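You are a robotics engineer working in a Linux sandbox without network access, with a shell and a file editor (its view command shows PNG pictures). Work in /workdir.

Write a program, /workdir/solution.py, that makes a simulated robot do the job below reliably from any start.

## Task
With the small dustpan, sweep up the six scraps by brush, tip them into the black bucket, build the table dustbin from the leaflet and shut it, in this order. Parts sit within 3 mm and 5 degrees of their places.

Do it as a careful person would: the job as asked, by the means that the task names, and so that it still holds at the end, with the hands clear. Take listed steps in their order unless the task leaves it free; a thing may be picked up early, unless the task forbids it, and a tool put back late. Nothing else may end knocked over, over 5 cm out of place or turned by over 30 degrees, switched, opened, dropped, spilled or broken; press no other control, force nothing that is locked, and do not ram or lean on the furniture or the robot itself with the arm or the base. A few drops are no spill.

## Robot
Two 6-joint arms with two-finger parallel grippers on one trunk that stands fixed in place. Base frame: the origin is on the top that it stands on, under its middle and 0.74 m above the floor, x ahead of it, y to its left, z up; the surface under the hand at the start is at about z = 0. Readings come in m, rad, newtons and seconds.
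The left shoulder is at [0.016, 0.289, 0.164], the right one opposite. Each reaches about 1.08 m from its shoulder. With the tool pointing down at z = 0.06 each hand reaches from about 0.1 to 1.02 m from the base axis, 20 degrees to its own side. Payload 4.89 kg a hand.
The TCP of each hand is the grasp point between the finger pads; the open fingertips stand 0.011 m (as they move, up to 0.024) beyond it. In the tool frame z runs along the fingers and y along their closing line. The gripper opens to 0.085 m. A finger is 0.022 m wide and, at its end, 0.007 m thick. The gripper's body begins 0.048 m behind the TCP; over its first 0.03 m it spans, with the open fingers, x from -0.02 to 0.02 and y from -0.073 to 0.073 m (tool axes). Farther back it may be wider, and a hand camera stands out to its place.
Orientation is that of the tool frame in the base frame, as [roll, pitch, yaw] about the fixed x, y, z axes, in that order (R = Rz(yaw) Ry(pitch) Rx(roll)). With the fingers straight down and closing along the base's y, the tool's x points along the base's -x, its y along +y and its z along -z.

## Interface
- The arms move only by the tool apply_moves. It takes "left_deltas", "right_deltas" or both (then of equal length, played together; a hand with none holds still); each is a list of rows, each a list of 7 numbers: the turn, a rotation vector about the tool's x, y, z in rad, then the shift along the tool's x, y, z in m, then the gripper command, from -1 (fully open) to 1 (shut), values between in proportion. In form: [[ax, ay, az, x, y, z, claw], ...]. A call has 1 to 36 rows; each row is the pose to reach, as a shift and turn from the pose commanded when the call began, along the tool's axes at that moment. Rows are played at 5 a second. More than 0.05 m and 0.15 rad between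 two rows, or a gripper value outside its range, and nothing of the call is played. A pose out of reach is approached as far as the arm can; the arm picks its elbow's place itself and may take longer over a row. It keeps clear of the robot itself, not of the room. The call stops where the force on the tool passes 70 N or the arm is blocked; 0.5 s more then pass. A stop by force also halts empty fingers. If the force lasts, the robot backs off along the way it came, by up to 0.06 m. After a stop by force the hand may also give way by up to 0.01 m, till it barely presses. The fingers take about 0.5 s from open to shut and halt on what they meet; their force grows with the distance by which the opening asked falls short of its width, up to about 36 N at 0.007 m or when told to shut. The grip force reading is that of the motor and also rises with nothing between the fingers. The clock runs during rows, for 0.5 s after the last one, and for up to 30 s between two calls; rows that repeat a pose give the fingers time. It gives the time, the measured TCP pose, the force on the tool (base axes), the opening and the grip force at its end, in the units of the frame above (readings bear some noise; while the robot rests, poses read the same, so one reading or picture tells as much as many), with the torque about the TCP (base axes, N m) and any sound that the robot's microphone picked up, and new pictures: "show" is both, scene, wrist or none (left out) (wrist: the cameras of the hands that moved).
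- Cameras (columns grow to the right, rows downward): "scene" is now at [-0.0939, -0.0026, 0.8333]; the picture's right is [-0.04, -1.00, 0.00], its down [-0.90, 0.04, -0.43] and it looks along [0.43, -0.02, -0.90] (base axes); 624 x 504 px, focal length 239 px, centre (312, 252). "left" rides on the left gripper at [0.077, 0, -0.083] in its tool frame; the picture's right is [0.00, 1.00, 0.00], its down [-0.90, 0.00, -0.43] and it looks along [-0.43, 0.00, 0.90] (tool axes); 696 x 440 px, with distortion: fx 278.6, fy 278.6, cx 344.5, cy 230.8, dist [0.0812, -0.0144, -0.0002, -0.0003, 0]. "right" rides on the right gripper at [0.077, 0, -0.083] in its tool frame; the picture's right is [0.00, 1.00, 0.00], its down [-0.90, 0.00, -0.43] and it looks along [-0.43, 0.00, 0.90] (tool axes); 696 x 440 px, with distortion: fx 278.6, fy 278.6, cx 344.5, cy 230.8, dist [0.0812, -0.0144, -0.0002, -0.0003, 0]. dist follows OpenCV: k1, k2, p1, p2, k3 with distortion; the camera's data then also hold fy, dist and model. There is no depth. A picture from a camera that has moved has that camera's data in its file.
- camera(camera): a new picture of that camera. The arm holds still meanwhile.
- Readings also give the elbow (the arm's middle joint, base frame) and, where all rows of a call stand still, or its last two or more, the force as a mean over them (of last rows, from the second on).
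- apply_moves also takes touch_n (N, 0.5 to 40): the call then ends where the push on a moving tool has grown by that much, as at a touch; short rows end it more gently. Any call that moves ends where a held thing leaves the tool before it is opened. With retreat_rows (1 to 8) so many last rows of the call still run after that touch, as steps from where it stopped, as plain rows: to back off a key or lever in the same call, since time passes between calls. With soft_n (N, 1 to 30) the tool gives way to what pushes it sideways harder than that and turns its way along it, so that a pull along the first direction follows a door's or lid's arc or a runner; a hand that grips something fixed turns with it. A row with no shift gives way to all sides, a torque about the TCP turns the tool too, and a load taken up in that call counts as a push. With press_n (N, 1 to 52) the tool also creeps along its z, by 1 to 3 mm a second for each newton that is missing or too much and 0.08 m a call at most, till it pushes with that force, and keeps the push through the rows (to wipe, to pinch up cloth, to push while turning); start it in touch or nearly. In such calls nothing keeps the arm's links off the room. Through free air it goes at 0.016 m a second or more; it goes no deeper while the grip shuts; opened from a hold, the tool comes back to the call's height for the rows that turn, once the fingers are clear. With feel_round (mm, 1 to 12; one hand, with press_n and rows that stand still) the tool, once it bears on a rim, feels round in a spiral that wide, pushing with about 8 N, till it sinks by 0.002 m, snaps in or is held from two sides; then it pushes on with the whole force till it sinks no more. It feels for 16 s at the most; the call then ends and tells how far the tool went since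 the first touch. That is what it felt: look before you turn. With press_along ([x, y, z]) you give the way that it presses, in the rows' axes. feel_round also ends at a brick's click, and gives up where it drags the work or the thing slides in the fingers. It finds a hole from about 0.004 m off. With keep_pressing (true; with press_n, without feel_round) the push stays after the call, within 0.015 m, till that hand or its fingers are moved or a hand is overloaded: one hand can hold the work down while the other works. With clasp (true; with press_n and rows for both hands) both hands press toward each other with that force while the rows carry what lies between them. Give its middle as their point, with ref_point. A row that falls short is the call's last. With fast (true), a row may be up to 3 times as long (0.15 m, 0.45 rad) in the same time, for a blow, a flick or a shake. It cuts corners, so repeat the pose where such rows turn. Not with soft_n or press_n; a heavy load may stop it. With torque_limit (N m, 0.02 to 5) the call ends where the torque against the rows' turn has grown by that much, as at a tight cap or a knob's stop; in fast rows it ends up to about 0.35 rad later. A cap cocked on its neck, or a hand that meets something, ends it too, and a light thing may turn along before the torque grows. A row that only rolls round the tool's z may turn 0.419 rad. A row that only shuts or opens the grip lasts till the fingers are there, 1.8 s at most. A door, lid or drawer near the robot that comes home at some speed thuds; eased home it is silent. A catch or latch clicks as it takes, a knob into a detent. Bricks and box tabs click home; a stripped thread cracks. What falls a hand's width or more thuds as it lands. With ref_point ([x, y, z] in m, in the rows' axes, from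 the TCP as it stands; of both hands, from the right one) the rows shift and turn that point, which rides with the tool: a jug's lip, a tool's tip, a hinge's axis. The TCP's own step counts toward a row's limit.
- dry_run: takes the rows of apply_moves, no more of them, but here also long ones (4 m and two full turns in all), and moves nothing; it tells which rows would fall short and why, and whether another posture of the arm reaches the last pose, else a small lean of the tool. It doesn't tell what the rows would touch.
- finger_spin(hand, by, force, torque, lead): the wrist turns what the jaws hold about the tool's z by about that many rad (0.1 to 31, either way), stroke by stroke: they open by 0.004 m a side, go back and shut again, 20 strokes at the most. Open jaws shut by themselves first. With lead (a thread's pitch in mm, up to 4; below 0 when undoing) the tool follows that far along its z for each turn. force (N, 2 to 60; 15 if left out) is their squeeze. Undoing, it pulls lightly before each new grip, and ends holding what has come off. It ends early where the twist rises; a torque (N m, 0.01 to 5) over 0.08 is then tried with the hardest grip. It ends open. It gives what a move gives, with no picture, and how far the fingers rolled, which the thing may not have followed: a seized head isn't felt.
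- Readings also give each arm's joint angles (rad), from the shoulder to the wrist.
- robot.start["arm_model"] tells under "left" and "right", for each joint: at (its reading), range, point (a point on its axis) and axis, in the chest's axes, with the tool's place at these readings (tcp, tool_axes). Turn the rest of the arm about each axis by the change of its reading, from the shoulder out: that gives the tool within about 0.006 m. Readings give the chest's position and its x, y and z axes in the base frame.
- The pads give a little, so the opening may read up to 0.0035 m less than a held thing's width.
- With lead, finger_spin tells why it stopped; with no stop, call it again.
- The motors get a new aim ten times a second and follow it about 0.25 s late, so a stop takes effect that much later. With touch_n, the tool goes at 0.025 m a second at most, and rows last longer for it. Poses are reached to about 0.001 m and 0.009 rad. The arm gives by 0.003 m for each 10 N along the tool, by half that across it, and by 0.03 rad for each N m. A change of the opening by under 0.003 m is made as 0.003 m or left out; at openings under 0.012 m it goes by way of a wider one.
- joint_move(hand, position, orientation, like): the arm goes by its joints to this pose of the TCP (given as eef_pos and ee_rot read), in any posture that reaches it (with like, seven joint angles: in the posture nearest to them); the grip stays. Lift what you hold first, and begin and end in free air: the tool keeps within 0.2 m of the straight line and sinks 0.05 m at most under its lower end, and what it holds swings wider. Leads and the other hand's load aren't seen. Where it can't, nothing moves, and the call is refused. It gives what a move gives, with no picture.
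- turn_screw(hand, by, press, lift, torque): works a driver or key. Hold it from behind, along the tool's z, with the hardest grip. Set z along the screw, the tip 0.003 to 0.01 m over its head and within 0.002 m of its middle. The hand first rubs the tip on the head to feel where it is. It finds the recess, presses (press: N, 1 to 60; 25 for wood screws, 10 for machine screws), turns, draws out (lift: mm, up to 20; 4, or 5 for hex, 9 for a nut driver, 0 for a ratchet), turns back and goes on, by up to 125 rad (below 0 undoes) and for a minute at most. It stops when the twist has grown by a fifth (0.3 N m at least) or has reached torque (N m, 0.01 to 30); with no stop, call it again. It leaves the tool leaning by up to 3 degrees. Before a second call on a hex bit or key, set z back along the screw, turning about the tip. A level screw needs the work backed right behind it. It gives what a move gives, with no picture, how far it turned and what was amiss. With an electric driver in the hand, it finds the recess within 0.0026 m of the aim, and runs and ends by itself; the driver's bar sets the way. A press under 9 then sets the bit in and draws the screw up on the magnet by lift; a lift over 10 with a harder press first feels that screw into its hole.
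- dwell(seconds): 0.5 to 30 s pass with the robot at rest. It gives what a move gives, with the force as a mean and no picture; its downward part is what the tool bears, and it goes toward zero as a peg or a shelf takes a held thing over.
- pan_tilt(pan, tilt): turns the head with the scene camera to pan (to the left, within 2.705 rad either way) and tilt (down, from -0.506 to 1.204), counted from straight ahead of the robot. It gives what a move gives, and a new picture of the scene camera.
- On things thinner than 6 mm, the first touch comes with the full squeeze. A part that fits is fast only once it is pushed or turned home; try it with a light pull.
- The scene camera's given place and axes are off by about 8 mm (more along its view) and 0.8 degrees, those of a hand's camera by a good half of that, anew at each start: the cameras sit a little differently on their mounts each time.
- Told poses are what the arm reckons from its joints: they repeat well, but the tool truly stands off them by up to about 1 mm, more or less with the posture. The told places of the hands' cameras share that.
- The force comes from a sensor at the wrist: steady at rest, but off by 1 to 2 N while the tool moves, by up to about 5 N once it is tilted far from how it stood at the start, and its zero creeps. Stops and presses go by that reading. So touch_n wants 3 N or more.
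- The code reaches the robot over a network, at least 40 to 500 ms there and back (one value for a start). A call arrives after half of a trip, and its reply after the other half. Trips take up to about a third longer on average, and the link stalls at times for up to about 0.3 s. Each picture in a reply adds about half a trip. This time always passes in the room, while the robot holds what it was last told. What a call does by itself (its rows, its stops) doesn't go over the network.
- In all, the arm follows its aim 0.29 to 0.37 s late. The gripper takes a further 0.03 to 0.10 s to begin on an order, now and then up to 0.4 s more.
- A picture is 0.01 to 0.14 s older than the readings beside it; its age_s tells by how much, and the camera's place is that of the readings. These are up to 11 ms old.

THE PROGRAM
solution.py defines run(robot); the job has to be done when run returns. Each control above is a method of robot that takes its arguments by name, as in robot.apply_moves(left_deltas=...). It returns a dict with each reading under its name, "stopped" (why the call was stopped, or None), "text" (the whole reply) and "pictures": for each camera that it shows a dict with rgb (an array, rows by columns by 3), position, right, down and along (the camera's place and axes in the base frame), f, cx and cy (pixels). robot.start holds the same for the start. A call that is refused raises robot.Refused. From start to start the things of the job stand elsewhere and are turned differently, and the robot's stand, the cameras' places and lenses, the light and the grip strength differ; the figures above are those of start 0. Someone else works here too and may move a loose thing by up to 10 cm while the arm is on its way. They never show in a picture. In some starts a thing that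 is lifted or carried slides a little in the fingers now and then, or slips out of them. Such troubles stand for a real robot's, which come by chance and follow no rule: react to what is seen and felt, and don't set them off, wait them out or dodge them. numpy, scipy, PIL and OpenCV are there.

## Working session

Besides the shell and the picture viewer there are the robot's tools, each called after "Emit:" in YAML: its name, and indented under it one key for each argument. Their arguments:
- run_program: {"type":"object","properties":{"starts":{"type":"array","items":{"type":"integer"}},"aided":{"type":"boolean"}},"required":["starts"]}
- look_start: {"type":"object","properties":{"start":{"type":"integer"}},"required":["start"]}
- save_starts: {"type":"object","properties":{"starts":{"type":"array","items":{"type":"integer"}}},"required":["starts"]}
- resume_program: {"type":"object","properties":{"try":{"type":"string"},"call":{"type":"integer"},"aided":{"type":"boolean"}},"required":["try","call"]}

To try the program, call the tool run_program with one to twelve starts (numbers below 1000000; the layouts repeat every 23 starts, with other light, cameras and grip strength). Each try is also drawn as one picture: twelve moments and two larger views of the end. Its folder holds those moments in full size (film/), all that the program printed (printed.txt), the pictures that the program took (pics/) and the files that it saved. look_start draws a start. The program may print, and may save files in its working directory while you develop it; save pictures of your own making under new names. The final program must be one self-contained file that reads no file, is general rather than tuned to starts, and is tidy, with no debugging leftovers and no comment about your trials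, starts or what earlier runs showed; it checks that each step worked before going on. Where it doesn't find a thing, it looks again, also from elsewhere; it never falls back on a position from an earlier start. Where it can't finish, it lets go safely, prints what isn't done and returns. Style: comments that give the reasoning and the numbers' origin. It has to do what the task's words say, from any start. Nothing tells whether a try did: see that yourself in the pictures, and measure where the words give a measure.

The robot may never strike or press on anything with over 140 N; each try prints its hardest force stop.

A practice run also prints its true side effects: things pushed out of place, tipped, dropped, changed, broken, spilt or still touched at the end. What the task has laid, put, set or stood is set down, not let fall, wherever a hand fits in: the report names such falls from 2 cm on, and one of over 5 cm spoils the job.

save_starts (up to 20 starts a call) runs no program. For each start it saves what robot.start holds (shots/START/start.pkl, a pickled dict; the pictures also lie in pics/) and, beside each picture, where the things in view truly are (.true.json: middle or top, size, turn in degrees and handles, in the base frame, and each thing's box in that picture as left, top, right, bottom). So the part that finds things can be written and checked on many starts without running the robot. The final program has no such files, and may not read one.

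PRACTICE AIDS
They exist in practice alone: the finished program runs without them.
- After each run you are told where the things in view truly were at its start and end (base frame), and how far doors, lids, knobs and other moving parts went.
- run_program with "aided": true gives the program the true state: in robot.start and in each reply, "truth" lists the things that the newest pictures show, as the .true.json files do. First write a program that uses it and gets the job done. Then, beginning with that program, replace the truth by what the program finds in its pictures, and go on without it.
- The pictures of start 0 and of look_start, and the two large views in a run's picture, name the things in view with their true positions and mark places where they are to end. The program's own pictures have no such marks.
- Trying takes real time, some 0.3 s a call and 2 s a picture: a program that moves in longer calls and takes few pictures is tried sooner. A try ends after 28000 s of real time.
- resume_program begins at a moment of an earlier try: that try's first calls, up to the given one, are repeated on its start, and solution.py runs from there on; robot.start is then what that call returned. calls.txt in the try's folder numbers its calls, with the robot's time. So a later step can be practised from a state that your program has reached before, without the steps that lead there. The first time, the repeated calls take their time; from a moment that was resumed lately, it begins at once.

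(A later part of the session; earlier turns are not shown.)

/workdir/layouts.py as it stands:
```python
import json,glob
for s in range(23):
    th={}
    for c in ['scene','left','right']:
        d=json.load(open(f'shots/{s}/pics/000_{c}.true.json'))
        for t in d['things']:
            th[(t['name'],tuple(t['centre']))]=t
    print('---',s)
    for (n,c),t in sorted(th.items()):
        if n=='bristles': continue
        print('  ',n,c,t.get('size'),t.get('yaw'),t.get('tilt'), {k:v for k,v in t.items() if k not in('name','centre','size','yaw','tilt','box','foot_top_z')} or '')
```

View /workdir/pics/lay.png

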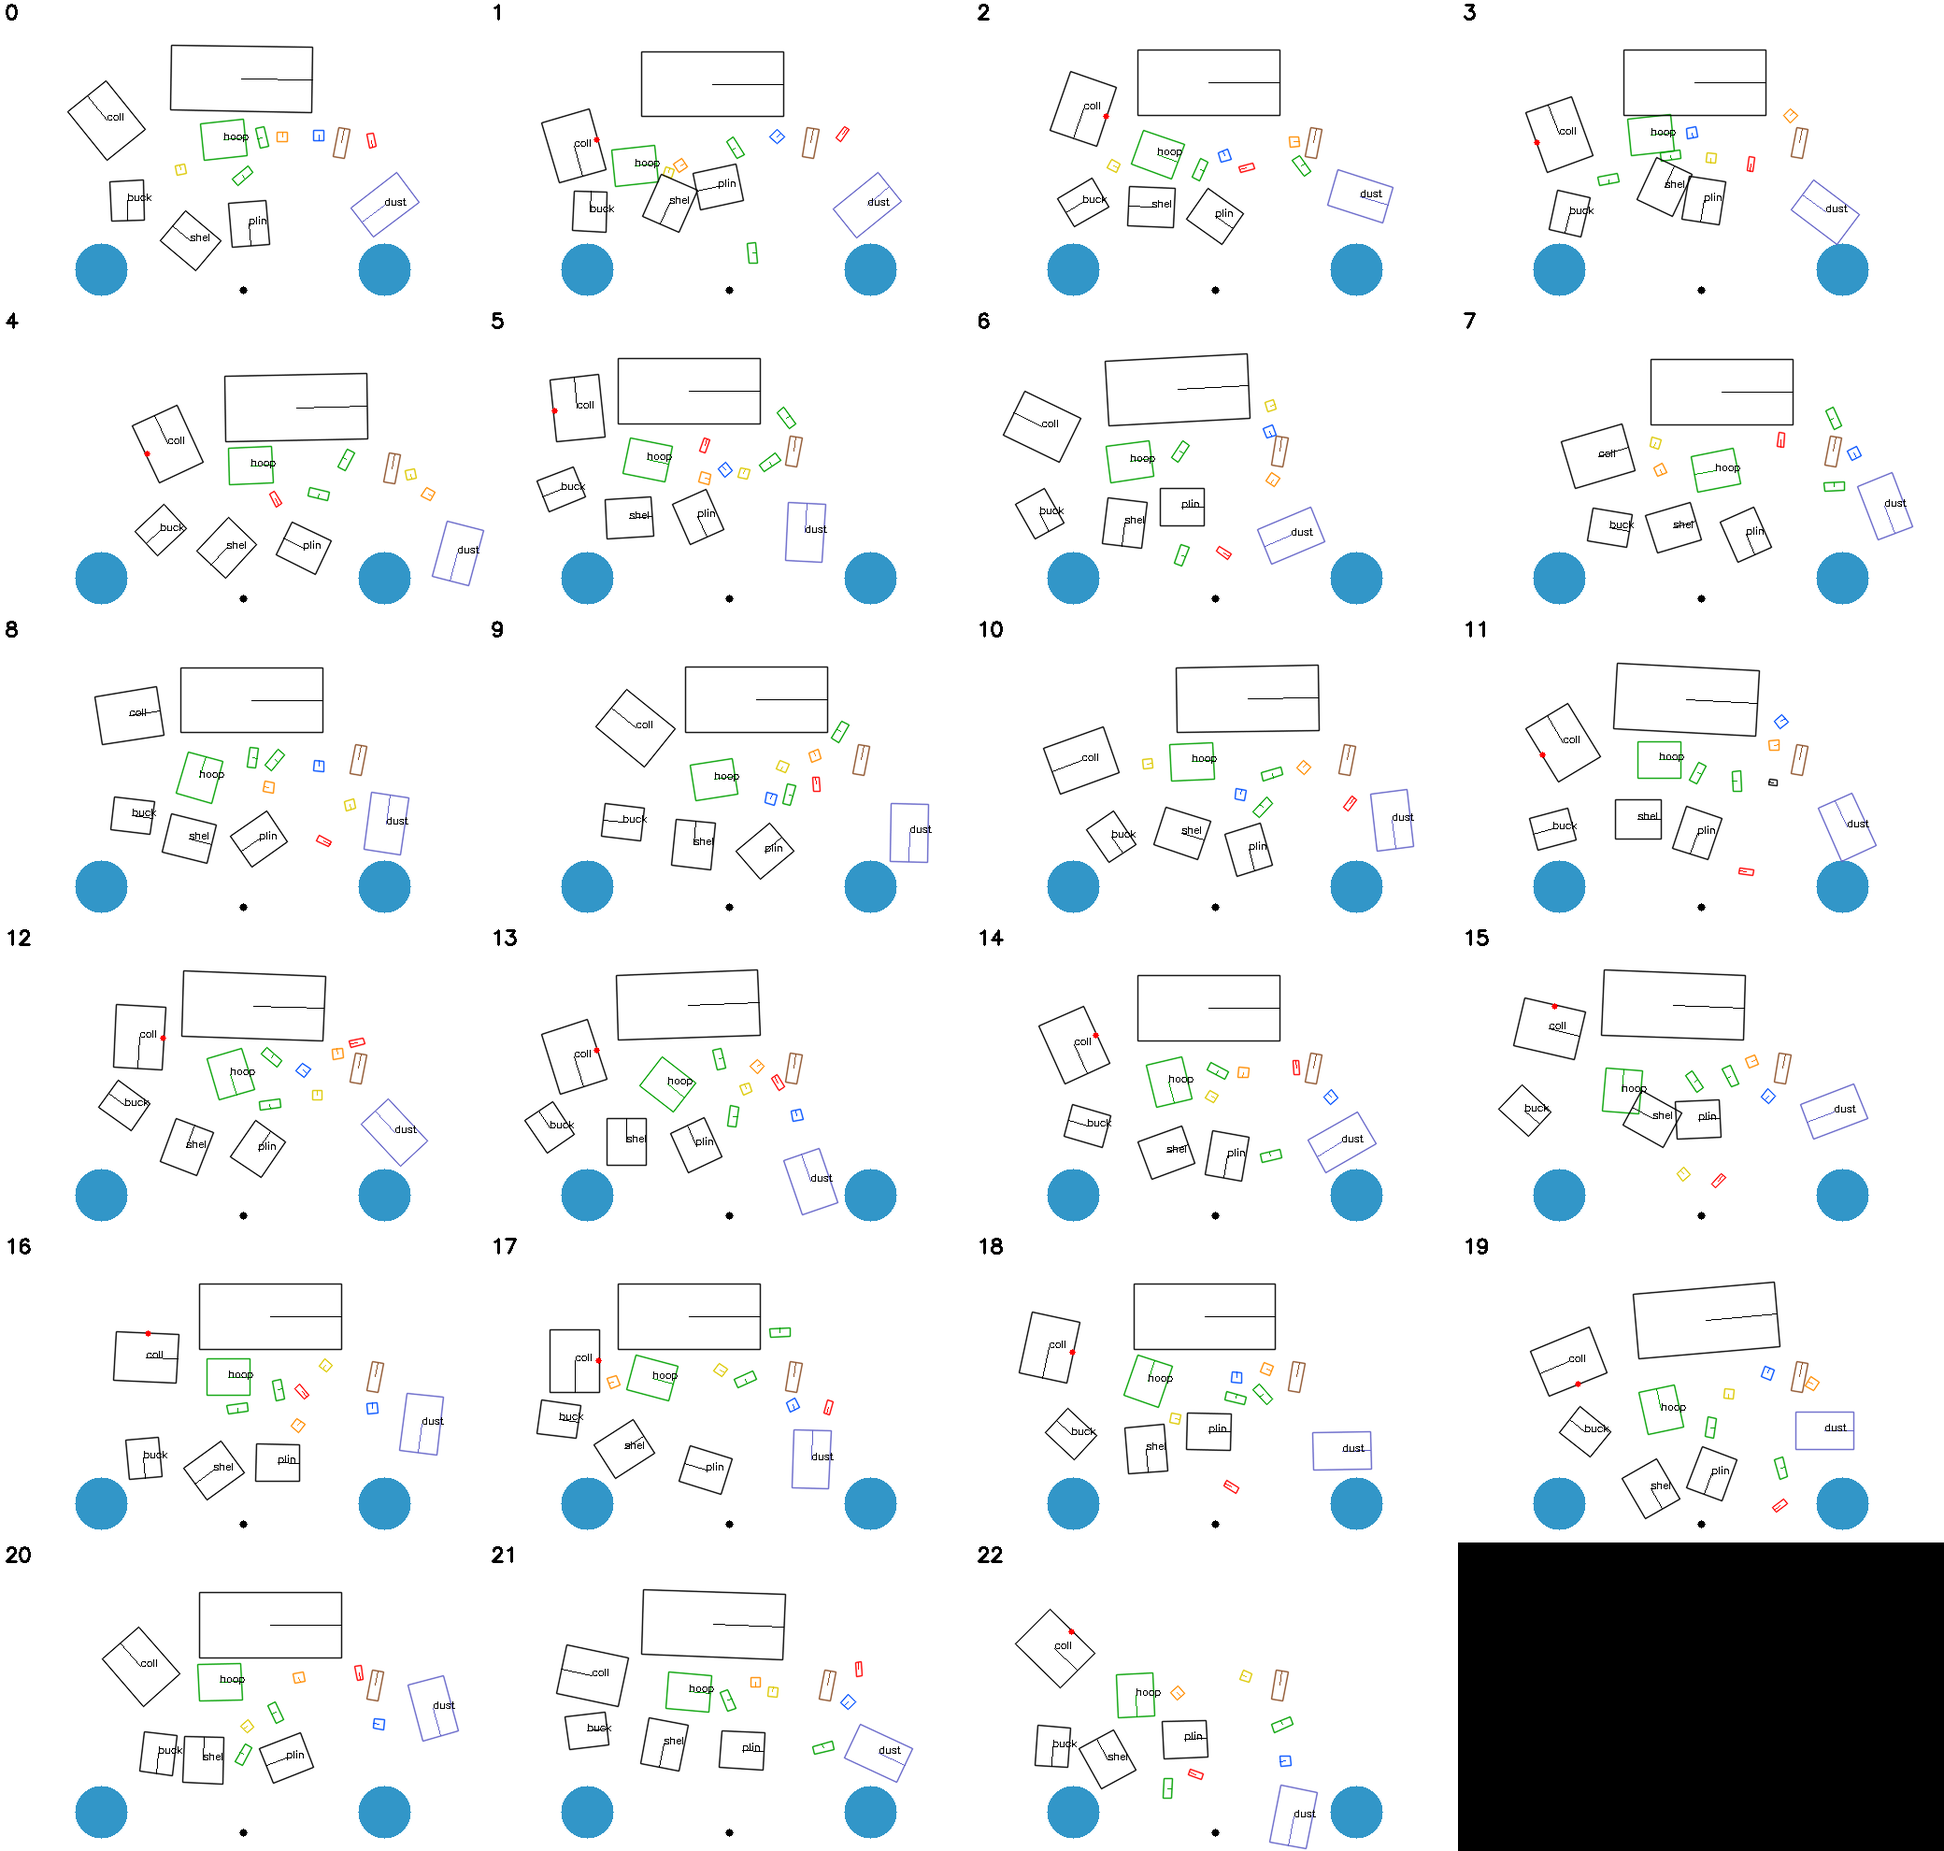

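```bash
cd /workdir; python3 layouts.py | awk '/--- 11/,/--- 12/' ; python3 layouts.py | awk '{print $1,$2,$3}' | grep -v -- --- | sed 's/(.*//' | sort | uniq -c
mkdir -p dev; cat > dev/base0.py <<'E'
import numpy as np, pickle, os, cv2
from scipy.spatial.transform import Rotation as Rot
def Rz(a): return Rot.from_euler('z',a).as_matrix()
def Ry(a): return Rot.from_euler('y',a).as_matrix()
def Rx(a): return Rot.from_euler('x',a).as_matrix()
DOWN=np.diag([-1.,1,-1])
CAM_P=np.array([0.077,0,-0.083]); 
class Bot:
    def __init__(s,robot):
        s.r=robot; s.last=robot.start; s.cmd={}; s.grip={'left':-1,'right':-1}; s.shots=[]
        for h in('left','right'): s.cmd[h]=s.meas(h)
    def meas(s,h):
        return np.array(s.last[h+'_eef_pos']),Rot.from_euler('xyz',s.last[h+'_ee_rot']).as_matrix()
    def go(s,h,p,R,step=0.04,astep=0.12,grip=None,**kw):
        if grip is not None: s.grip[h]=grip
        p=np.array(p,float)
        p0,R0=s.cmd[h]
        rv=Rot.from_matrix(R0.T@R).as_rotvec()
        n=max(1,int(np.ceil(max(np.linalg.norm(p-p0)/step,np.linalg.norm(rv)/astep))))
        P=[(p0+(p-p0)*k/n,R0@Rot.from_rotvec(rv*k/n).as_matrix()) for k in range(1,n+1)]
        for i in range(0,n,36):
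            a,A=s.cmd[h]
            rows=[list(map(float,[*Rot.from_matrix(A.T@Q).as_rotvec(),*(A.T@(q-a)),s.grip[h]])) for q,Q in P[i:i+36]]
            s.last=s.r.apply_moves(**{h+'_deltas':rows},**kw)
            s.cmd[h]=P[i:i+36][-1]
            if s.last['stopped']:
                print('STOP',s.last['stopped']); s.cmd[h]=s.meas(h); break
        m,M=s.meas(h)
        print(h,'err',np.round((m-p)*1000,1),np.round(Rot.from_matrix(M@R.T).as_rotvec(),4),s.last[h+'_joint angles'],s.last[h+'_force'])
        if np.linalg.norm(m-p)>0.004: s.cmd[h]=(m,M)
        return s.last
    def shot(s,h,tag=''):
        r=s.r.camera(camera=h)
        s.shots.append((tag,h,r))
        return r
    def look(s,h,target,dist,yaw=0,pitch=0):
        # pitch: angle of camera axis from vertical, toward yaw direction
        R=Rz(yaw)@Ry(-(pitch-np.arctan2(.43,.9)))@DOWN
        along=R@np.array([-.43,0,.903])
        return np.array(target)-along*dist-R@CAM_P,R
    def save(s):
        pickle.dump(s.shots,open('shots.pkl','wb'))
E
cat dev/base0.py > solution.py; cat >> solution.py <<'E'
def run(robot):
    b=Bot(robot)
    print(os.getcwd(),os.listdir('.'),os.path.exists('/workdir/dev'))
    print(robot.start.get('truth'))
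    b.go('right',[0.45,-0.45,0.35],DOWN)
    b.go('left',[0.40,0.11,0.35],DOWN)
    pit=np.radians(54)
    c=np.array([0.62,0.004,0.133]); up=np.array([0.59,0,0.81])
    b.go('left',*b.look('left',c,0.27,0,pit)); r=b.shot('left'); print(r['text'],r.keys())
    for v in(0.10,0.02,-0.06):
        for y in(0.14,0.0,-0.14):
            b.go('left',*b.look('left',c+up*v+[0,y,0],0.16,0,pit)); b.shot('left')
    b.go('left',[0.40,0.11,0.35],DOWN)
    b.save()
E
```

```text
--- 11
   bin plinth (0.218, 0.011, 0.011) [0.13, 0.11, 0.022] 162.0 0 
   bin shell (0.26, 0.186, 0.069) [0.137, 0.117, 0.138] -90.0 0 
   black bucket (0.231, 0.44, 0.057) [0.118, 0.098, 0.114] 105.0 0 
   brush comb (0.479, -0.217, 0.011) [0.029, 0.03, 0.022] -86.0 0 
   brush hook (0.549, -0.238, 0.012) [0.031, 0.03, 0.024] -51.0 0 
   hand brush (0.435, -0.292, 0.042) [0.085, 0.034, 0.024] -10.0 0 
   label clip (0.104, -0.135, 0.009) [0.042, 0.018, 0.022] 84.0 90 
   leaflet (0.613, 0.043, 0.133) [0.42, 0.193, 0.265] -93.0 0 
   lid collar (0.486, 0.409, 0.018) [0.186, 0.145, 0.036] 31.0 0 
   liner hoop (0.435, 0.123, 0.006) [0.128, 0.108, 0.012] -90.0 0 
   small bag roll (0.372, -0.106, 0.013) [0.025, 0.06, 0.025] 93.0 0 
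   small bag roll (0.397, 0.009, 0.013) [0.025, 0.06, 0.025] -118.0 0 
   small dustpan (0.236, -0.433, 0.02) [0.11, 0.171, 0.04] -66.0 0 
   table bin lid (0.45, 0.469, 0.085) None None None {'handles': [[0.446, 0.475, 0.148]], 'moves': 'turns', 'axis': [-0.86, -0.52, 0.0], 'pivot': [0.452, 0.465, 0.032], 'now': 96.0, 'shut_open': [0.0, 96.0]}
   torn wrapper corner (0.368, -0.214, 0.006) [0.024, 0.017, 0.012] 87.0 0 
--- 12
     23 bin plinth 
     23 bin shell 
     23 black bucket 
     23 brush comb 
     22 brush hook 
     22 charcoal pod 
     23 hand brush 
     23 label clip 
     22 leaflet 
     23 lid collar 
     23 liner hoop 
     46 small bag roll
     23 small dustpan 
     15 table bin lid
      1 torn wrapper corner
```

Emit:
run_program:
  starts: [0]
  aided: true

```text
start 0: the program ran to its end; ended at 25 s after 23 calls; force stops 0; side effects: none; picture: runs/004_start0/film.png
truly, at the start (base frame, m): small dustpan middle [0.251, -0.421, 0.02], turned 37.0 degrees; black bucket middle [0.264, 0.343, 0.057], turned -178.0 degrees; bin plinth middle [0.195, -0.018, 0.011], turned -175.0 degrees; small bag roll middle [0.338, 0.001, 0.013], turned -141.0 degrees; small bag roll middle [0.451, -0.056, 0.013], turned 103.0 degrees; charcoal pod middle [0.357, 0.184, 0.012], turned 12.0 degrees; liner hoop middle [0.444, 0.058, 0.006], turned -84.0 degrees; bin shell middle [0.146, 0.156, 0.069], turned 50.0 degrees; lid collar middle [0.502, 0.404, 0.018], turned 39.0 degrees; brush comb middle [0.453, -0.117, 0.011], turned 1.0 degrees; brush hook middle [0.458, -0.225, 0.012], turned 180.0 degrees; label clip middle [0.443, -0.381, 0.009], turned -169.0 degrees; hand brush middle [0.435, -0.292, 0.042], turned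 -10.0 degrees; bristles middle [0.433, -0.301, 0.015], turned to -0.0 degrees (shut -45.0, open 45.0); bristles middle [0.436, -0.284, 0.015], turned to -0.0 degrees (shut -45.0, open 45.0); leaflet middle [0.625, 0.004, 0.133], turned -91.0 degrees
truly, at the end (base frame, m): small dustpan middle [0.251, -0.421, 0.02], turned 37.0 degrees; black bucket middle [0.264, 0.343, 0.057], turned -178.0 degrees; bin plinth middle [0.195, -0.018, 0.011], turned -175.0 degrees; small bag roll middle [0.338, 0.001, 0.013], turned -141.0 degrees; small bag roll middle [0.451, -0.056, 0.013], turned 103.0 degrees; charcoal pod middle [0.357, 0.184, 0.012], turned 12.0 degrees; liner hoop middle [0.444, 0.058, 0.006], turned -84.0 degrees; bin shell middle [0.146, 0.156, 0.069], turned 50.0 degrees; lid collar middle [0.502, 0.404, 0.018], turned 39.0 degrees; brush comb middle [0.453, -0.117, 0.011], turned 1.0 degrees; brush hook middle [0.458, -0.225, 0.012], turned 180.0 degrees; label clip middle [0.443, -0.381, 0.009], turned -169.0 degrees; hand brush middle [0.435, -0.292, 0.042], turned -10.0 degrees; leaflet middle [0.625, 0.004, 0.133], turned -91.0 degrees; bristles middle [0.433, -0.301, 0.015], turned to -0.0 degrees (shut -45.0, open 45.0); foil crumb middle [0.281, -0.253, 0.005], turned -12.0 degrees
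truly, parts that move: bristles turns from -45 (shut) to 45 (open) degrees: -0 at the start, -0 to -0 on the way, -0 at the end; bristles turns from -45 (shut) to 45 (open) degrees: -0 at the start, -0 to -0 on the way, -0 at the end; bristles turns from -45 (shut) to 45 (open) degrees: -0 at the start, -0 to -0 on the way, -0 at the end; table bin lid turns from 0 (shut) to 96 (open) degrees: 96 at the start, 96 to 96 on the way, 96 at the end
.022]}, {'name': 'brush hook', 'centre': [0.458, -0.225, 0.012], 'size': [0.031, 0.03, 0.024], 'yaw': 180.0, 'tilt': 0, 'foot_top_z': [0.0, 0.024]}, {'name': 'label clip', 'centre': [0.443, -0.381, 0.009], 'size': [0.042, 0.018, 0.022], 'yaw': -169.0, 'tilt': 90, 'foot_top_z': [0.0, 0.018]}, {'name': 'hand brush', 'centre': [0.435, -0.292, 0.042], 'size': [0.085, 0.034, 0.024], 'yaw': -10.0, 'tilt': 0, 'foot_top_z': [0.03, 0.054]}, {'name': 'bristles', 'centre': [0.433, -0.301, 0.015], 'moves': 'turns', 'axis': [0.98, -0.17, 0.0], 'pivot': [0.433, -0.301, 0.03], 'now': -0.0, 'shut_open': [-45.0, 45.0]}, {'name': 'bristles', 'centre': [0.436, -0.284, 0.015], 'moves': 'turns', 'axis': [0.98, -0.17, 0.0], 'pivot': [0.436, -0.284, 0.03], 'now': -0.0, 'shut_open': [-45.0, 45.0]}, {'name': 'leaflet', 'centre': [0.625, 0.004, 0.133], 'size': [0.42, 0.193, 0.265], 'yaw': -91.0, 'tilt': 0, 'foot_top_z': [0.0, 0.265]}]
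right err [0.3 0.3 0.3] [ 0.0006 -0.002   0.0006] [-0.426, -0.297, 0.0, 1.812, 1.518, 1.571, -0.426] [-0.1, 0.2, 0.0]
left err [-0.3  0.2  0.1] [ 0.0006 -0.004   0.0006] [0.443, -0.126, 0.0, 1.681, 1.559, 1.573, 0.443] [0.2, 0.6, 0.3]
left err [-0.4  0.5  0.7] [0.0005 0.0048 0.0039] [0.641, 0.15, 0.0, 1.822, 2.379, 1.859, 0.585] [-1.1, 0.3, -0.5]
taken dict_keys(['stopped', 'text', 'taken', 'truth', 'pictures'])
left err [-0.   0.1  0.3] [-0.0014  0.0048  0.0028] [0.276, 0.201, 0.0, 1.738, 2.416, 1.698, 0.246] [-1.0, -0.6, -0.1]
left err [0.2 0.2 0.4] [0.0014 0.0028 0.0043] [0.501, 0.38, 0.0, 1.491, 2.311, 1.803, 0.452] [-1.2, -0.2, -0.5]
left err [-0.5  0.8  0.3] [0.0014 0.0028 0.0043] [0.674, 0.613, 0.0, 1.122, 2.133, 1.873, 0.616] [-0.5, -0.2, -0.1]
left err [-0.   0.5  0.6] [-0.0032  0.0008  0.0019] [0.3, 0.178, 0.0, 1.951, 2.608, 1.71, 0.269] [-0.4, -0.8, -0.2]
left err [-0.2 -0.4  0.3] [0.0014 0.0028 0.0043] [0.539, 0.36, 0.0, 1.696, 2.487, 1.819, 0.489] [-0.5, -0.4, -0.5]
left err [-0.5  0.1  0.1] [0.0014 0.0028 0.0043] [0.717, 0.579, 0.0, 1.346, 2.309, 1.89, 0.658] [-0.9, -0.3, -0.4]
left err [-0.2  0.1 -0.3] [-0.0032  0.0008  0.0019] [0.332, 0.199, 0.0, 2.136, 2.808, 1.724, 0.297] [-0.6, -1.2, -0.2]
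left err [-0.3 -0.1 -0.4] [0.0014 0.0028 0.0043] [0.585, 0.375, 0.0, 1.871, 2.667, 1.838, 0.531] [-0.4, 0.1, -0.2]
left err [-0.5  0.   0.2] [0.0014 0.0028 0.0043] [0.764, 0.583, 0.0, 1.522, 2.473, 1.908, 0.705] [-0.9, -0.1, -0.3]
left err [-0.3  0.2  0. ] [-0.0066 -0.004   0.0016] [0.442, -0.127, 0.0, 1.684, 1.564, 1.566, 0.443] [-0.4, 0.5, 0.2]
```

```bash
cd /workdir; ls -R runs/004_start0 | head -60; head -c 300 runs/004_start0/printed.txt; echo; head -30 runs/004_start0/calls.txt
python3 - <<'E'
import glob,cv2,numpy as np
fs=sorted(glob.glob('/workdir/runs/004_start0/pics/*left.png'))
print(fs)
ims=[cv2.imread(f)[::-1,::-1] for f in fs[-10:]]
cv2.imwrite('/workdir/pics/leaf0.png',cv2.resize(ims[0],None,fx=2,fy=2,interpolation=cv2.INTER_CUBIC))
cv2.imwrite('/workdir/pics/leaf1.png',np.vstack([np.hstack(ims[1+3*i:4+3*i]) for i in range(3)]))
E
```

```text
runs/004_start0:
calls.txt
film
film.png
pics
printed.txt
shots.pkl
solution.py

runs/004_start0/film:
00_0s.png
01_0s.png
02_7s.png
03_7s.png
04_13s.png
05_13s.png
06_18s.png
07_18s.png
08_24s.png
09_24s.png
10_25s.png
11_25s.png

runs/004_start0/pics:
000_left.json
000_left.png
000_right.json
000_right.png
000_scene.json
000_scene.png
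004_left.json
004_left.png
007_left.json
007_left.png
009_left.json
009_left.png
011_left.json
011_left.png
014_left.json
014_left.png
016_left.json
016_left.png
018_left.json
018_left.png
021_left.json
021_left.png
023_left.json
023_left.png
025_left.json
025_left.png
/workdir/runs/004_start0 ['.link', 'solution.py', 'printed.txt', 'pics'] True
[{'name': 'small dustpan', 'centre': [0.251, -0.421, 0.02], 'size': [0.11, 0.171, 0.04], 'yaw': 37.0, 'tilt': 0, 'foot_top_z': [0.0, 0.04]}, {'name': 'black bucket', 'centre': [0.264, 0.343, 0.057], 'size': [0.118, 0.098, 
1 1.6 s apply_moves
2 3.2 s apply_moves
3 4.9 s apply_moves
4 5.0 s camera
5 6.9 s apply_moves
6 7.0 s camera
7 8.6 s apply_moves
8 8.6 s camera
9 10.2 s apply_moves
10 10.3 s camera
11 12.6 s apply_moves
12 12.7 s camera
13 14.3 s apply_moves
14 14.3 s camera
15 15.9 s apply_moves
16 16.0 s camera
17 18.3 s apply_moves
18 18.4 s camera
19 20.0 s apply_moves
20 20.0 s camera
21 21.6 s apply_moves
22 21.7 s camera
23 24.5 s apply_moves
['/workdir/runs/004_start0/pics/000_left.png', '/workdir/runs/004_start0/pics/004_left.png', '/workdir/runs/004_start0/pics/007_left.png', '/workdir/runs/004_start0/pics/009_left.png', '/workdir/runs/004_start0/pics/011_left.png', '/workdir/runs/004_start0/pics/014_left.png', '/workdir/runs/004_start0/pics/016_left.png', '/workdir/runs/004_start0/pics/018_left.png', '/workdir/runs/004_start0/pics/021_left.png', '/workdir/runs/004_start0/pics/023_left.png', '/workdir/runs/004_start0/pics/025_left.png']
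```

View /workdir/pics/leaf1.png

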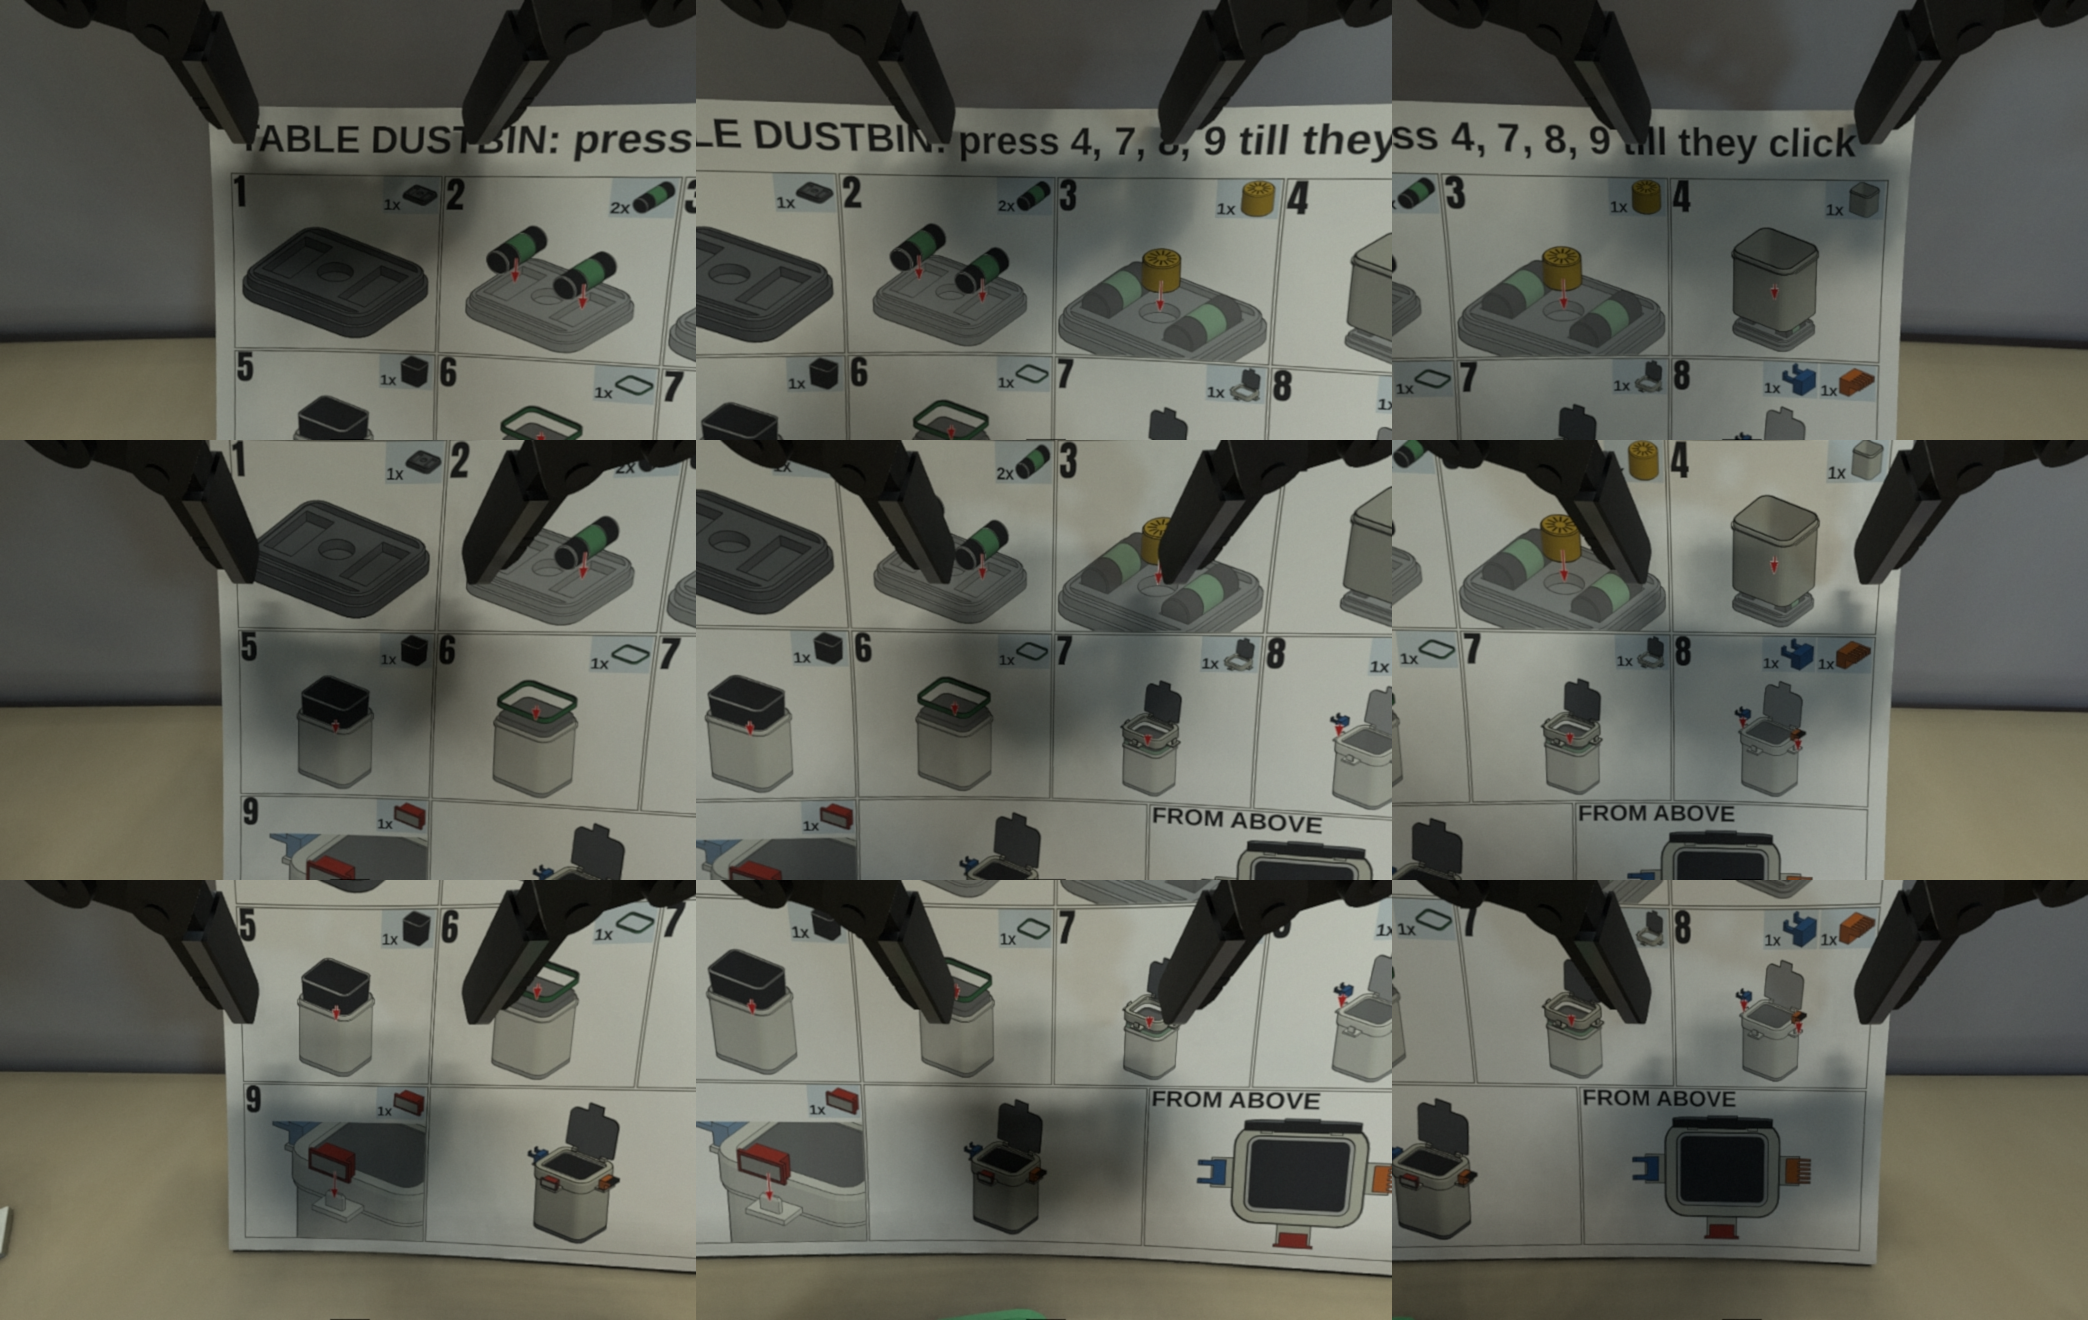

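```bash
cd /workdir; python3 - <<'E'
import glob,cv2,numpy as np
d='/workdir/runs/004_start0/pics/'
a=cv2.imread(d+'021_left.png')[::-1,::-1]; c=cv2.imread(d+'025_left.png')[::-1,::-1]; e=cv2.imread(d+'018_left.png')[::-1,::-1]
def z(im,x,y,w,h,f=4): return np.clip(cv2.resize(im[y:y+h,x:x+w],None,fx=f,fy=f,interpolation=cv2.INTER_CUBIC)*1.4,0,255).astype(np.uint8)
cv2.imwrite('pics/t.png',np.vstack([np.hstack([z(a,240,200,200,175),z(a,480,200,200,175)]),np.hstack([z(c,230,200,200,175),z(e,300,190,200,175)])]))
E
cat dev/base0.py > solution.py; cat >> solution.py <<'E'
def run(robot):
    b=Bot(robot)
    T={t['name']:t for t in robot.start['truth']}
    def views(h,name,dist,z=None,vs=((0,0),(0,35),(80,35),(-80,35)),off=(0,0,0)):
        c=np.array(T[name]['centre'] if isinstance(name,str) else name)+off
        if z is not None: c[2]=z
        for yaw,pit in vs:
            p,R=b.look(h,c,dist,np.radians(yaw),np.radians(pit))
            b.go(h,[*b.cmd[h][0][:2],max(b.cmd[h][0][2],0.2)],b.cmd[h][1])
            b.go(h,[*p[:2],max(p[2],0.2)],R)
            b.go(h,p,R); b.shot(h,str(name))
    b.go('right',[0.45,-0.45,0.35],DOWN)
    b.go('left',[0.40,0.2,0.35],DOWN)
    views('left','bin shell',0.20,z=0.138,vs=((-40,0),(-40,25),(-130,25)))
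    views('left','black bucket',0.21,z=0.114,vs=((0,0),(-90,25)))
    views('left','lid collar',0.25,z=0.03,vs=((129,0),(129,25),(39,25),(-51,0)))
    b.go('left',[0.45,0.45,0.35],DOWN)
    views('right','bin plinth',0.18,vs=((5,0),(5,30),(95,30)))
    views('right','liner hoop',0.18,vs=((96,0),(96,30)))
    views('right','brush comb',0.165,vs=((0,0),(0,35),(90,35),(-90,35)))
    views('right','brush hook',0.175,vs=((0,0),(0,35),(90,35),(-90,35)))
    views('right','label clip',0.165,vs=((11,0),(11,35),(101,35),(-79,35)))
    views('right','small dustpan',0.21,vs=((37,0),(37,35),(127,35),(-53,35)))
    views('right',(0.25,-0.2,0),0.22,vs=((0,0),(90,20)))
    b.go('right',[0.45,-0.45,0.35],DOWN)
    b.save()
E
```

```text
(no output)
```

View /workdir/pics/t.png

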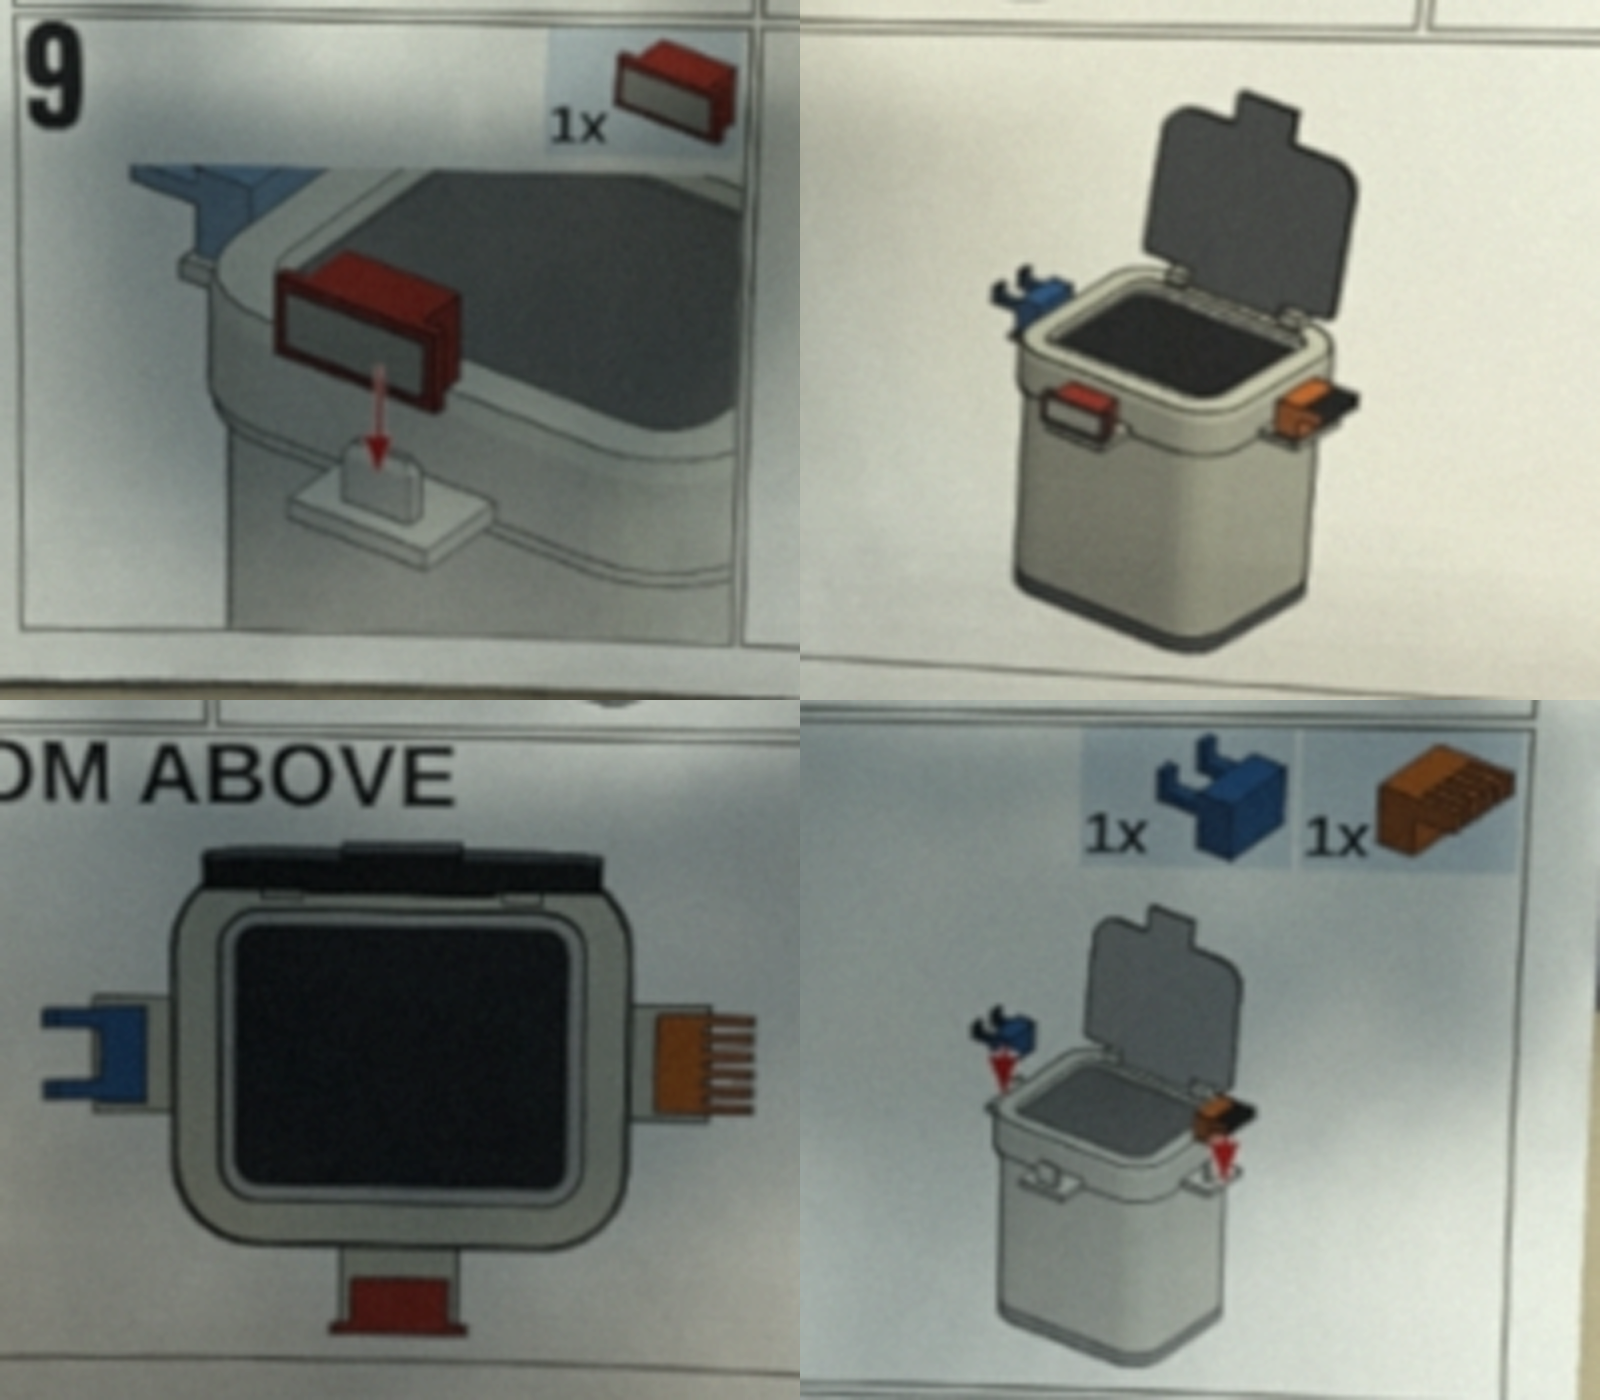

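Emit:
run_program:
  starts: [0]
  aided: true

```text
start 0: the program ran to its end; ended at 183 s after 132 calls; force stops 0; side effects: none; picture: runs/005_start0/film.png
truly, at the start (base frame, m): small dustpan middle [0.251, -0.421, 0.02], turned 37.0 degrees; black bucket middle [0.264, 0.343, 0.057], turned -178.0 degrees; bin plinth middle [0.195, -0.018, 0.011], turned -175.0 degrees; small bag roll middle [0.338, 0.001, 0.013], turned -141.0 degrees; small bag roll middle [0.451, -0.056, 0.013], turned 103.0 degrees; charcoal pod middle [0.357, 0.184, 0.012], turned 12.0 degrees; liner hoop middle [0.444, 0.058, 0.006], turned -84.0 degrees; bin shell middle [0.146, 0.156, 0.069], turned 50.0 degrees; lid collar middle [0.502, 0.404, 0.018], turned 39.0 degrees; brush comb middle [0.453, -0.117, 0.011], turned 1.0 degrees; brush hook middle [0.458, -0.225, 0.012], turned 180.0 degrees; label clip middle [0.443, -0.381, 0.009], turned -169.0 degrees; hand brush middle [0.435, -0.292, 0.042], turned -10.0 degrees; bristles middle [0.433, -0.301, 0.015], turned to -0.0 degrees (shut -45.0, open 45.0); bristles middle [0.436, -0.284, 0.015], turned to -0.0 degrees (shut -45.0, open 45.0); leaflet middle [0.625, 0.004, 0.133], turned -91.0 degrees
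truly, at the end (base frame, m): small dustpan middle [0.251, -0.421, 0.02], turned 37.0 degrees; black bucket middle [0.264, 0.343, 0.057], turned -178.0 degrees; bin plinth middle [0.195, -0.018, 0.011], turned -175.0 degrees; small bag roll middle [0.338, 0.001, 0.013], turned -141.0 degrees; small bag roll middle [0.451, -0.056, 0.013], turned 103.0 degrees; charcoal pod middle [0.357, 0.184, 0.012], turned 12.0 degrees; liner hoop middle [0.444, 0.058, 0.006], turned -84.0 degrees; bin shell middle [0.15, 0.153, 0.069], turned 47.0 degrees; lid collar middle [0.502, 0.404, 0.018], turned 39.0 degrees; brush comb middle [0.453, -0.117, 0.011], turned 1.0 degrees; brush hook middle [0.458, -0.225, 0.012], turned 180.0 degrees; label clip middle [0.443, -0.381, 0.009], turned -169.0 degrees; table bin lid middle [0.457, 0.458, 0.085], turned to 96.0 degrees (shut 0.0, open 96.0); hand brush middle [0.435, -0.292, 0.042], turned -10.0 degrees; bristles middle [0.433, -0.301, 0.015], turned to -0.0 degrees (shut -45.0, open 45.0); foil crumb middle [0.281, -0.253, 0.005], turned -12.0 degrees
truly, parts that move: bristles turns from -45 (shut) to 45 (open) degrees: -0 at the start, -0 to -0 on the way, -0 at the end; bristles turns from -45 (shut) to 45 (open) degrees: -0 at the start, -0 to -0 on the way, -0 at the end; table bin lid turns from 0 (shut) to 96 (open) degrees: 96 at the start, 96 to 96 on the way, 96 at the end; bristles turns from -45 (shut) to 45 (open) degrees: -0 at the start, -0 to -0 on the way, -0 at the end
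1] [0.7, 0.6, 0.1]
right err [ 2.3 -4.2  0.1] [-0.0027 -0.009  -2.0977] [-0.255, -0.162, 0.0, 2.066, 1.744, 1.566, -3.061] [0.2, -0.7, -0.2]
right err [  2.3  -4.3 125.1] [-0.0027 -0.009  -2.0997] [-0.257, -0.162, 0.0, 2.066, 1.744, 1.566, -3.061] [0.5, -0.7, -0.3]
right err [0. 0. 0.] [0. 0. 0.] [-0.257, -0.162, 0.0, 2.066, 1.744, 1.566, -3.061] [0.2, -0.6, -0.3]
right err [0.6 0.2 0.3] [-0.0041  0.0048  0.004 ] [-0.171, -0.468, 0.0, 2.281, 1.494, 1.895, -0.768] [0.2, -1.2, -0.5]
right err [-0.6 -0.   0.5] [-0.003   0.0094  0.0033] [-0.173, -0.372, 0.0, 2.445, 1.749, 1.897, -0.77] [0.2, -1.0, -0.4]
right err [0.1 0.1 0.1] [-0.003   0.0031  0.0061] [-0.173, -0.469, 0.0, 2.283, 1.496, 1.895, -0.771] [0.2, -1.5, -1.1]
right err [20.1 15.3  0.1] [-0.1475  0.1921  0.0047] [-0.691, -0.932, 0.0, 2.436, 1.491, 1.648, -1.342] [0.3, 0.1, 0.4]
right err [20.3 15.4 77.1] [-0.1481  0.1929  0.0047] [-0.688, -0.929, 0.0, 2.436, 1.492, 1.648, -1.339] [-0.2, -0.1, 0.2]
right err [0. 0. 0.] [0. 0. 0.] [-0.688, -0.929, 0.0, 2.436, 1.492, 1.648, -1.339] [0.2, 0.4, 0.5]
right err [-22.8  20.3   0.2] [-0.2605  0.0386 -1.5308] [-0.705, -0.932, 0.0, 2.436, 1.487, 1.641, -1.381] [0.1, -0.2, -0.4]
right err [-21.9  20.3  75.3] [-0.2515  0.0418 -1.504 ] [-0.71, -0.93, 0.0, 2.44, 1.489, 1.635, -1.415] [-0.2, -0.5, 0.2]
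right err [-0.2  0.   0.5] [-0.0013  0.0015 -0.001 ] [-0.712, -0.93, 0.0, 2.435, 1.484, 1.635, -1.414] [-0.2, -0.5, -0.5]
right err [ 14.6 -28.7   0.3] [0.0364 0.2499 1.6034] [-0.721, -0.939, 0.0, 2.436, 1.482, 1.63, -1.407] [-0.4, -0.9, -0.1]
right err [ 14.7 -27.3  76.2] [0.0387 0.2489 1.5835] [-0.716, -0.939, 0.0, 2.44, 1.485, 1.63, -1.379] [0.0, -0.9, 0.2]
right err [ 0.  -0.1  0.1] [0. 0. 0.] [-0.716, -0.939, 0.0, 2.438, 1.482, 1.63, -1.379] [-0.1, -0.4, 0.2]
right err [-0.3 -0.4 -1.3] [-0.0132  0.0013 -0.0023] [0.25, -0.215, 0.0, 2.096, 1.445, 1.473, 0.234] [1.2, -0.5, -0.6]
right err [ 0.9 -1.3 -0.8] [-0.0014  0.0013 -0.0029] [0.239, -0.11, 0.0, 2.26, 1.716, 1.468, 0.22] [1.6, -0.2, -0.5]
right err [ 0.3 -0.5 -0.8] [-0.0014 -0.0027 -0.0029] [0.243, -0.222, 0.0, 2.1, 1.447, 1.466, 0.223] [0.9, 0.2, -1.1]
right err [ 0.2 -0.9 -0.5] [-0.0084  0.0004 -0.0032] [0.442, -0.511, 0.0, 2.314, 1.758, 1.665, -1.124] [-0.4, -0.7, -0.3]
right err [ 0.2 -1.4 -0.5] [-0.0024  0.0006 -0.0033] [0.436, -0.408, 0.0, 2.494, 2.044, 1.662, -1.129] [-0.6, -0.8, 0.8]
right err [-1.1 -1.3  0.1] [-0.0036 -0.005  -0.0016] [-0.429, -0.302, 0.0, 1.817, 1.522, 1.573, -0.428] [-0.2, 0.3, 0.3]
```

```bash
cd /workdir; cat > dev/mont.py <<'E'
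import pickle,sys,cv2,numpy as np
def mont(ims,cols,out,scale=1,gain=1.0):
    ims=[cv2.resize(i,None,fx=scale,fy=scale,interpolation=cv2.INTER_CUBIC if scale>1 else cv2.INTER_AREA) if scale!=1 else i for i in ims]
    ims=[np.clip(i*gain,0,255).astype(np.uint8) for i in ims]
    while len(ims)%cols: ims.append(ims[0]*0)
    cv2.imwrite(out,np.vstack([np.hstack(ims[i:i+cols]) for i in range(0,len(ims),cols)])[...,::-1])
E
python3 - <<'E'
import sys; sys.path.insert(0,'/workdir/dev')
from mont import *
S=pickle.load(open('/workdir/runs/005_start0/shots.pkl','rb'))
for i,(t,h,r) in enumerate(S): print(i,t,h,end='; ')
im=[r['pictures'][h]['rgb'][::-1,::-1] for t,h,r in S]
mont(im[:12],3,'/workdir/pics/t.png',gain=1.2)
mont([i[110:310,250:450] for i in im[14:26]],4,'/workdir/pics/t2.png',scale=2.2,gain=1.2)
E
```

```text
0 bin shell left; 1 bin shell left; 2 bin shell left; 3 black bucket left; 4 black bucket left; 5 lid collar left; 6 lid collar left; 7 lid collar left; 8 lid collar left; 9 bin plinth right; 10 bin plinth right; 11 bin plinth right; 12 liner hoop right; 13 liner hoop right; 14 brush comb right; 15 brush comb right; 16 brush comb right; 17 brush comb right; 18 brush hook right; 19 brush hook right; 20 brush hook right; 21 brush hook right; 22 label clip right; 23 label clip right; 24 label clip right; 25 label clip right; 26 small dustpan right; 27 small dustpan right; 28 small dustpan right; 29 small dustpan right; 30 (0.25, -0.2, 0) right; 31 (0.25, -0.2, 0) right; 
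```

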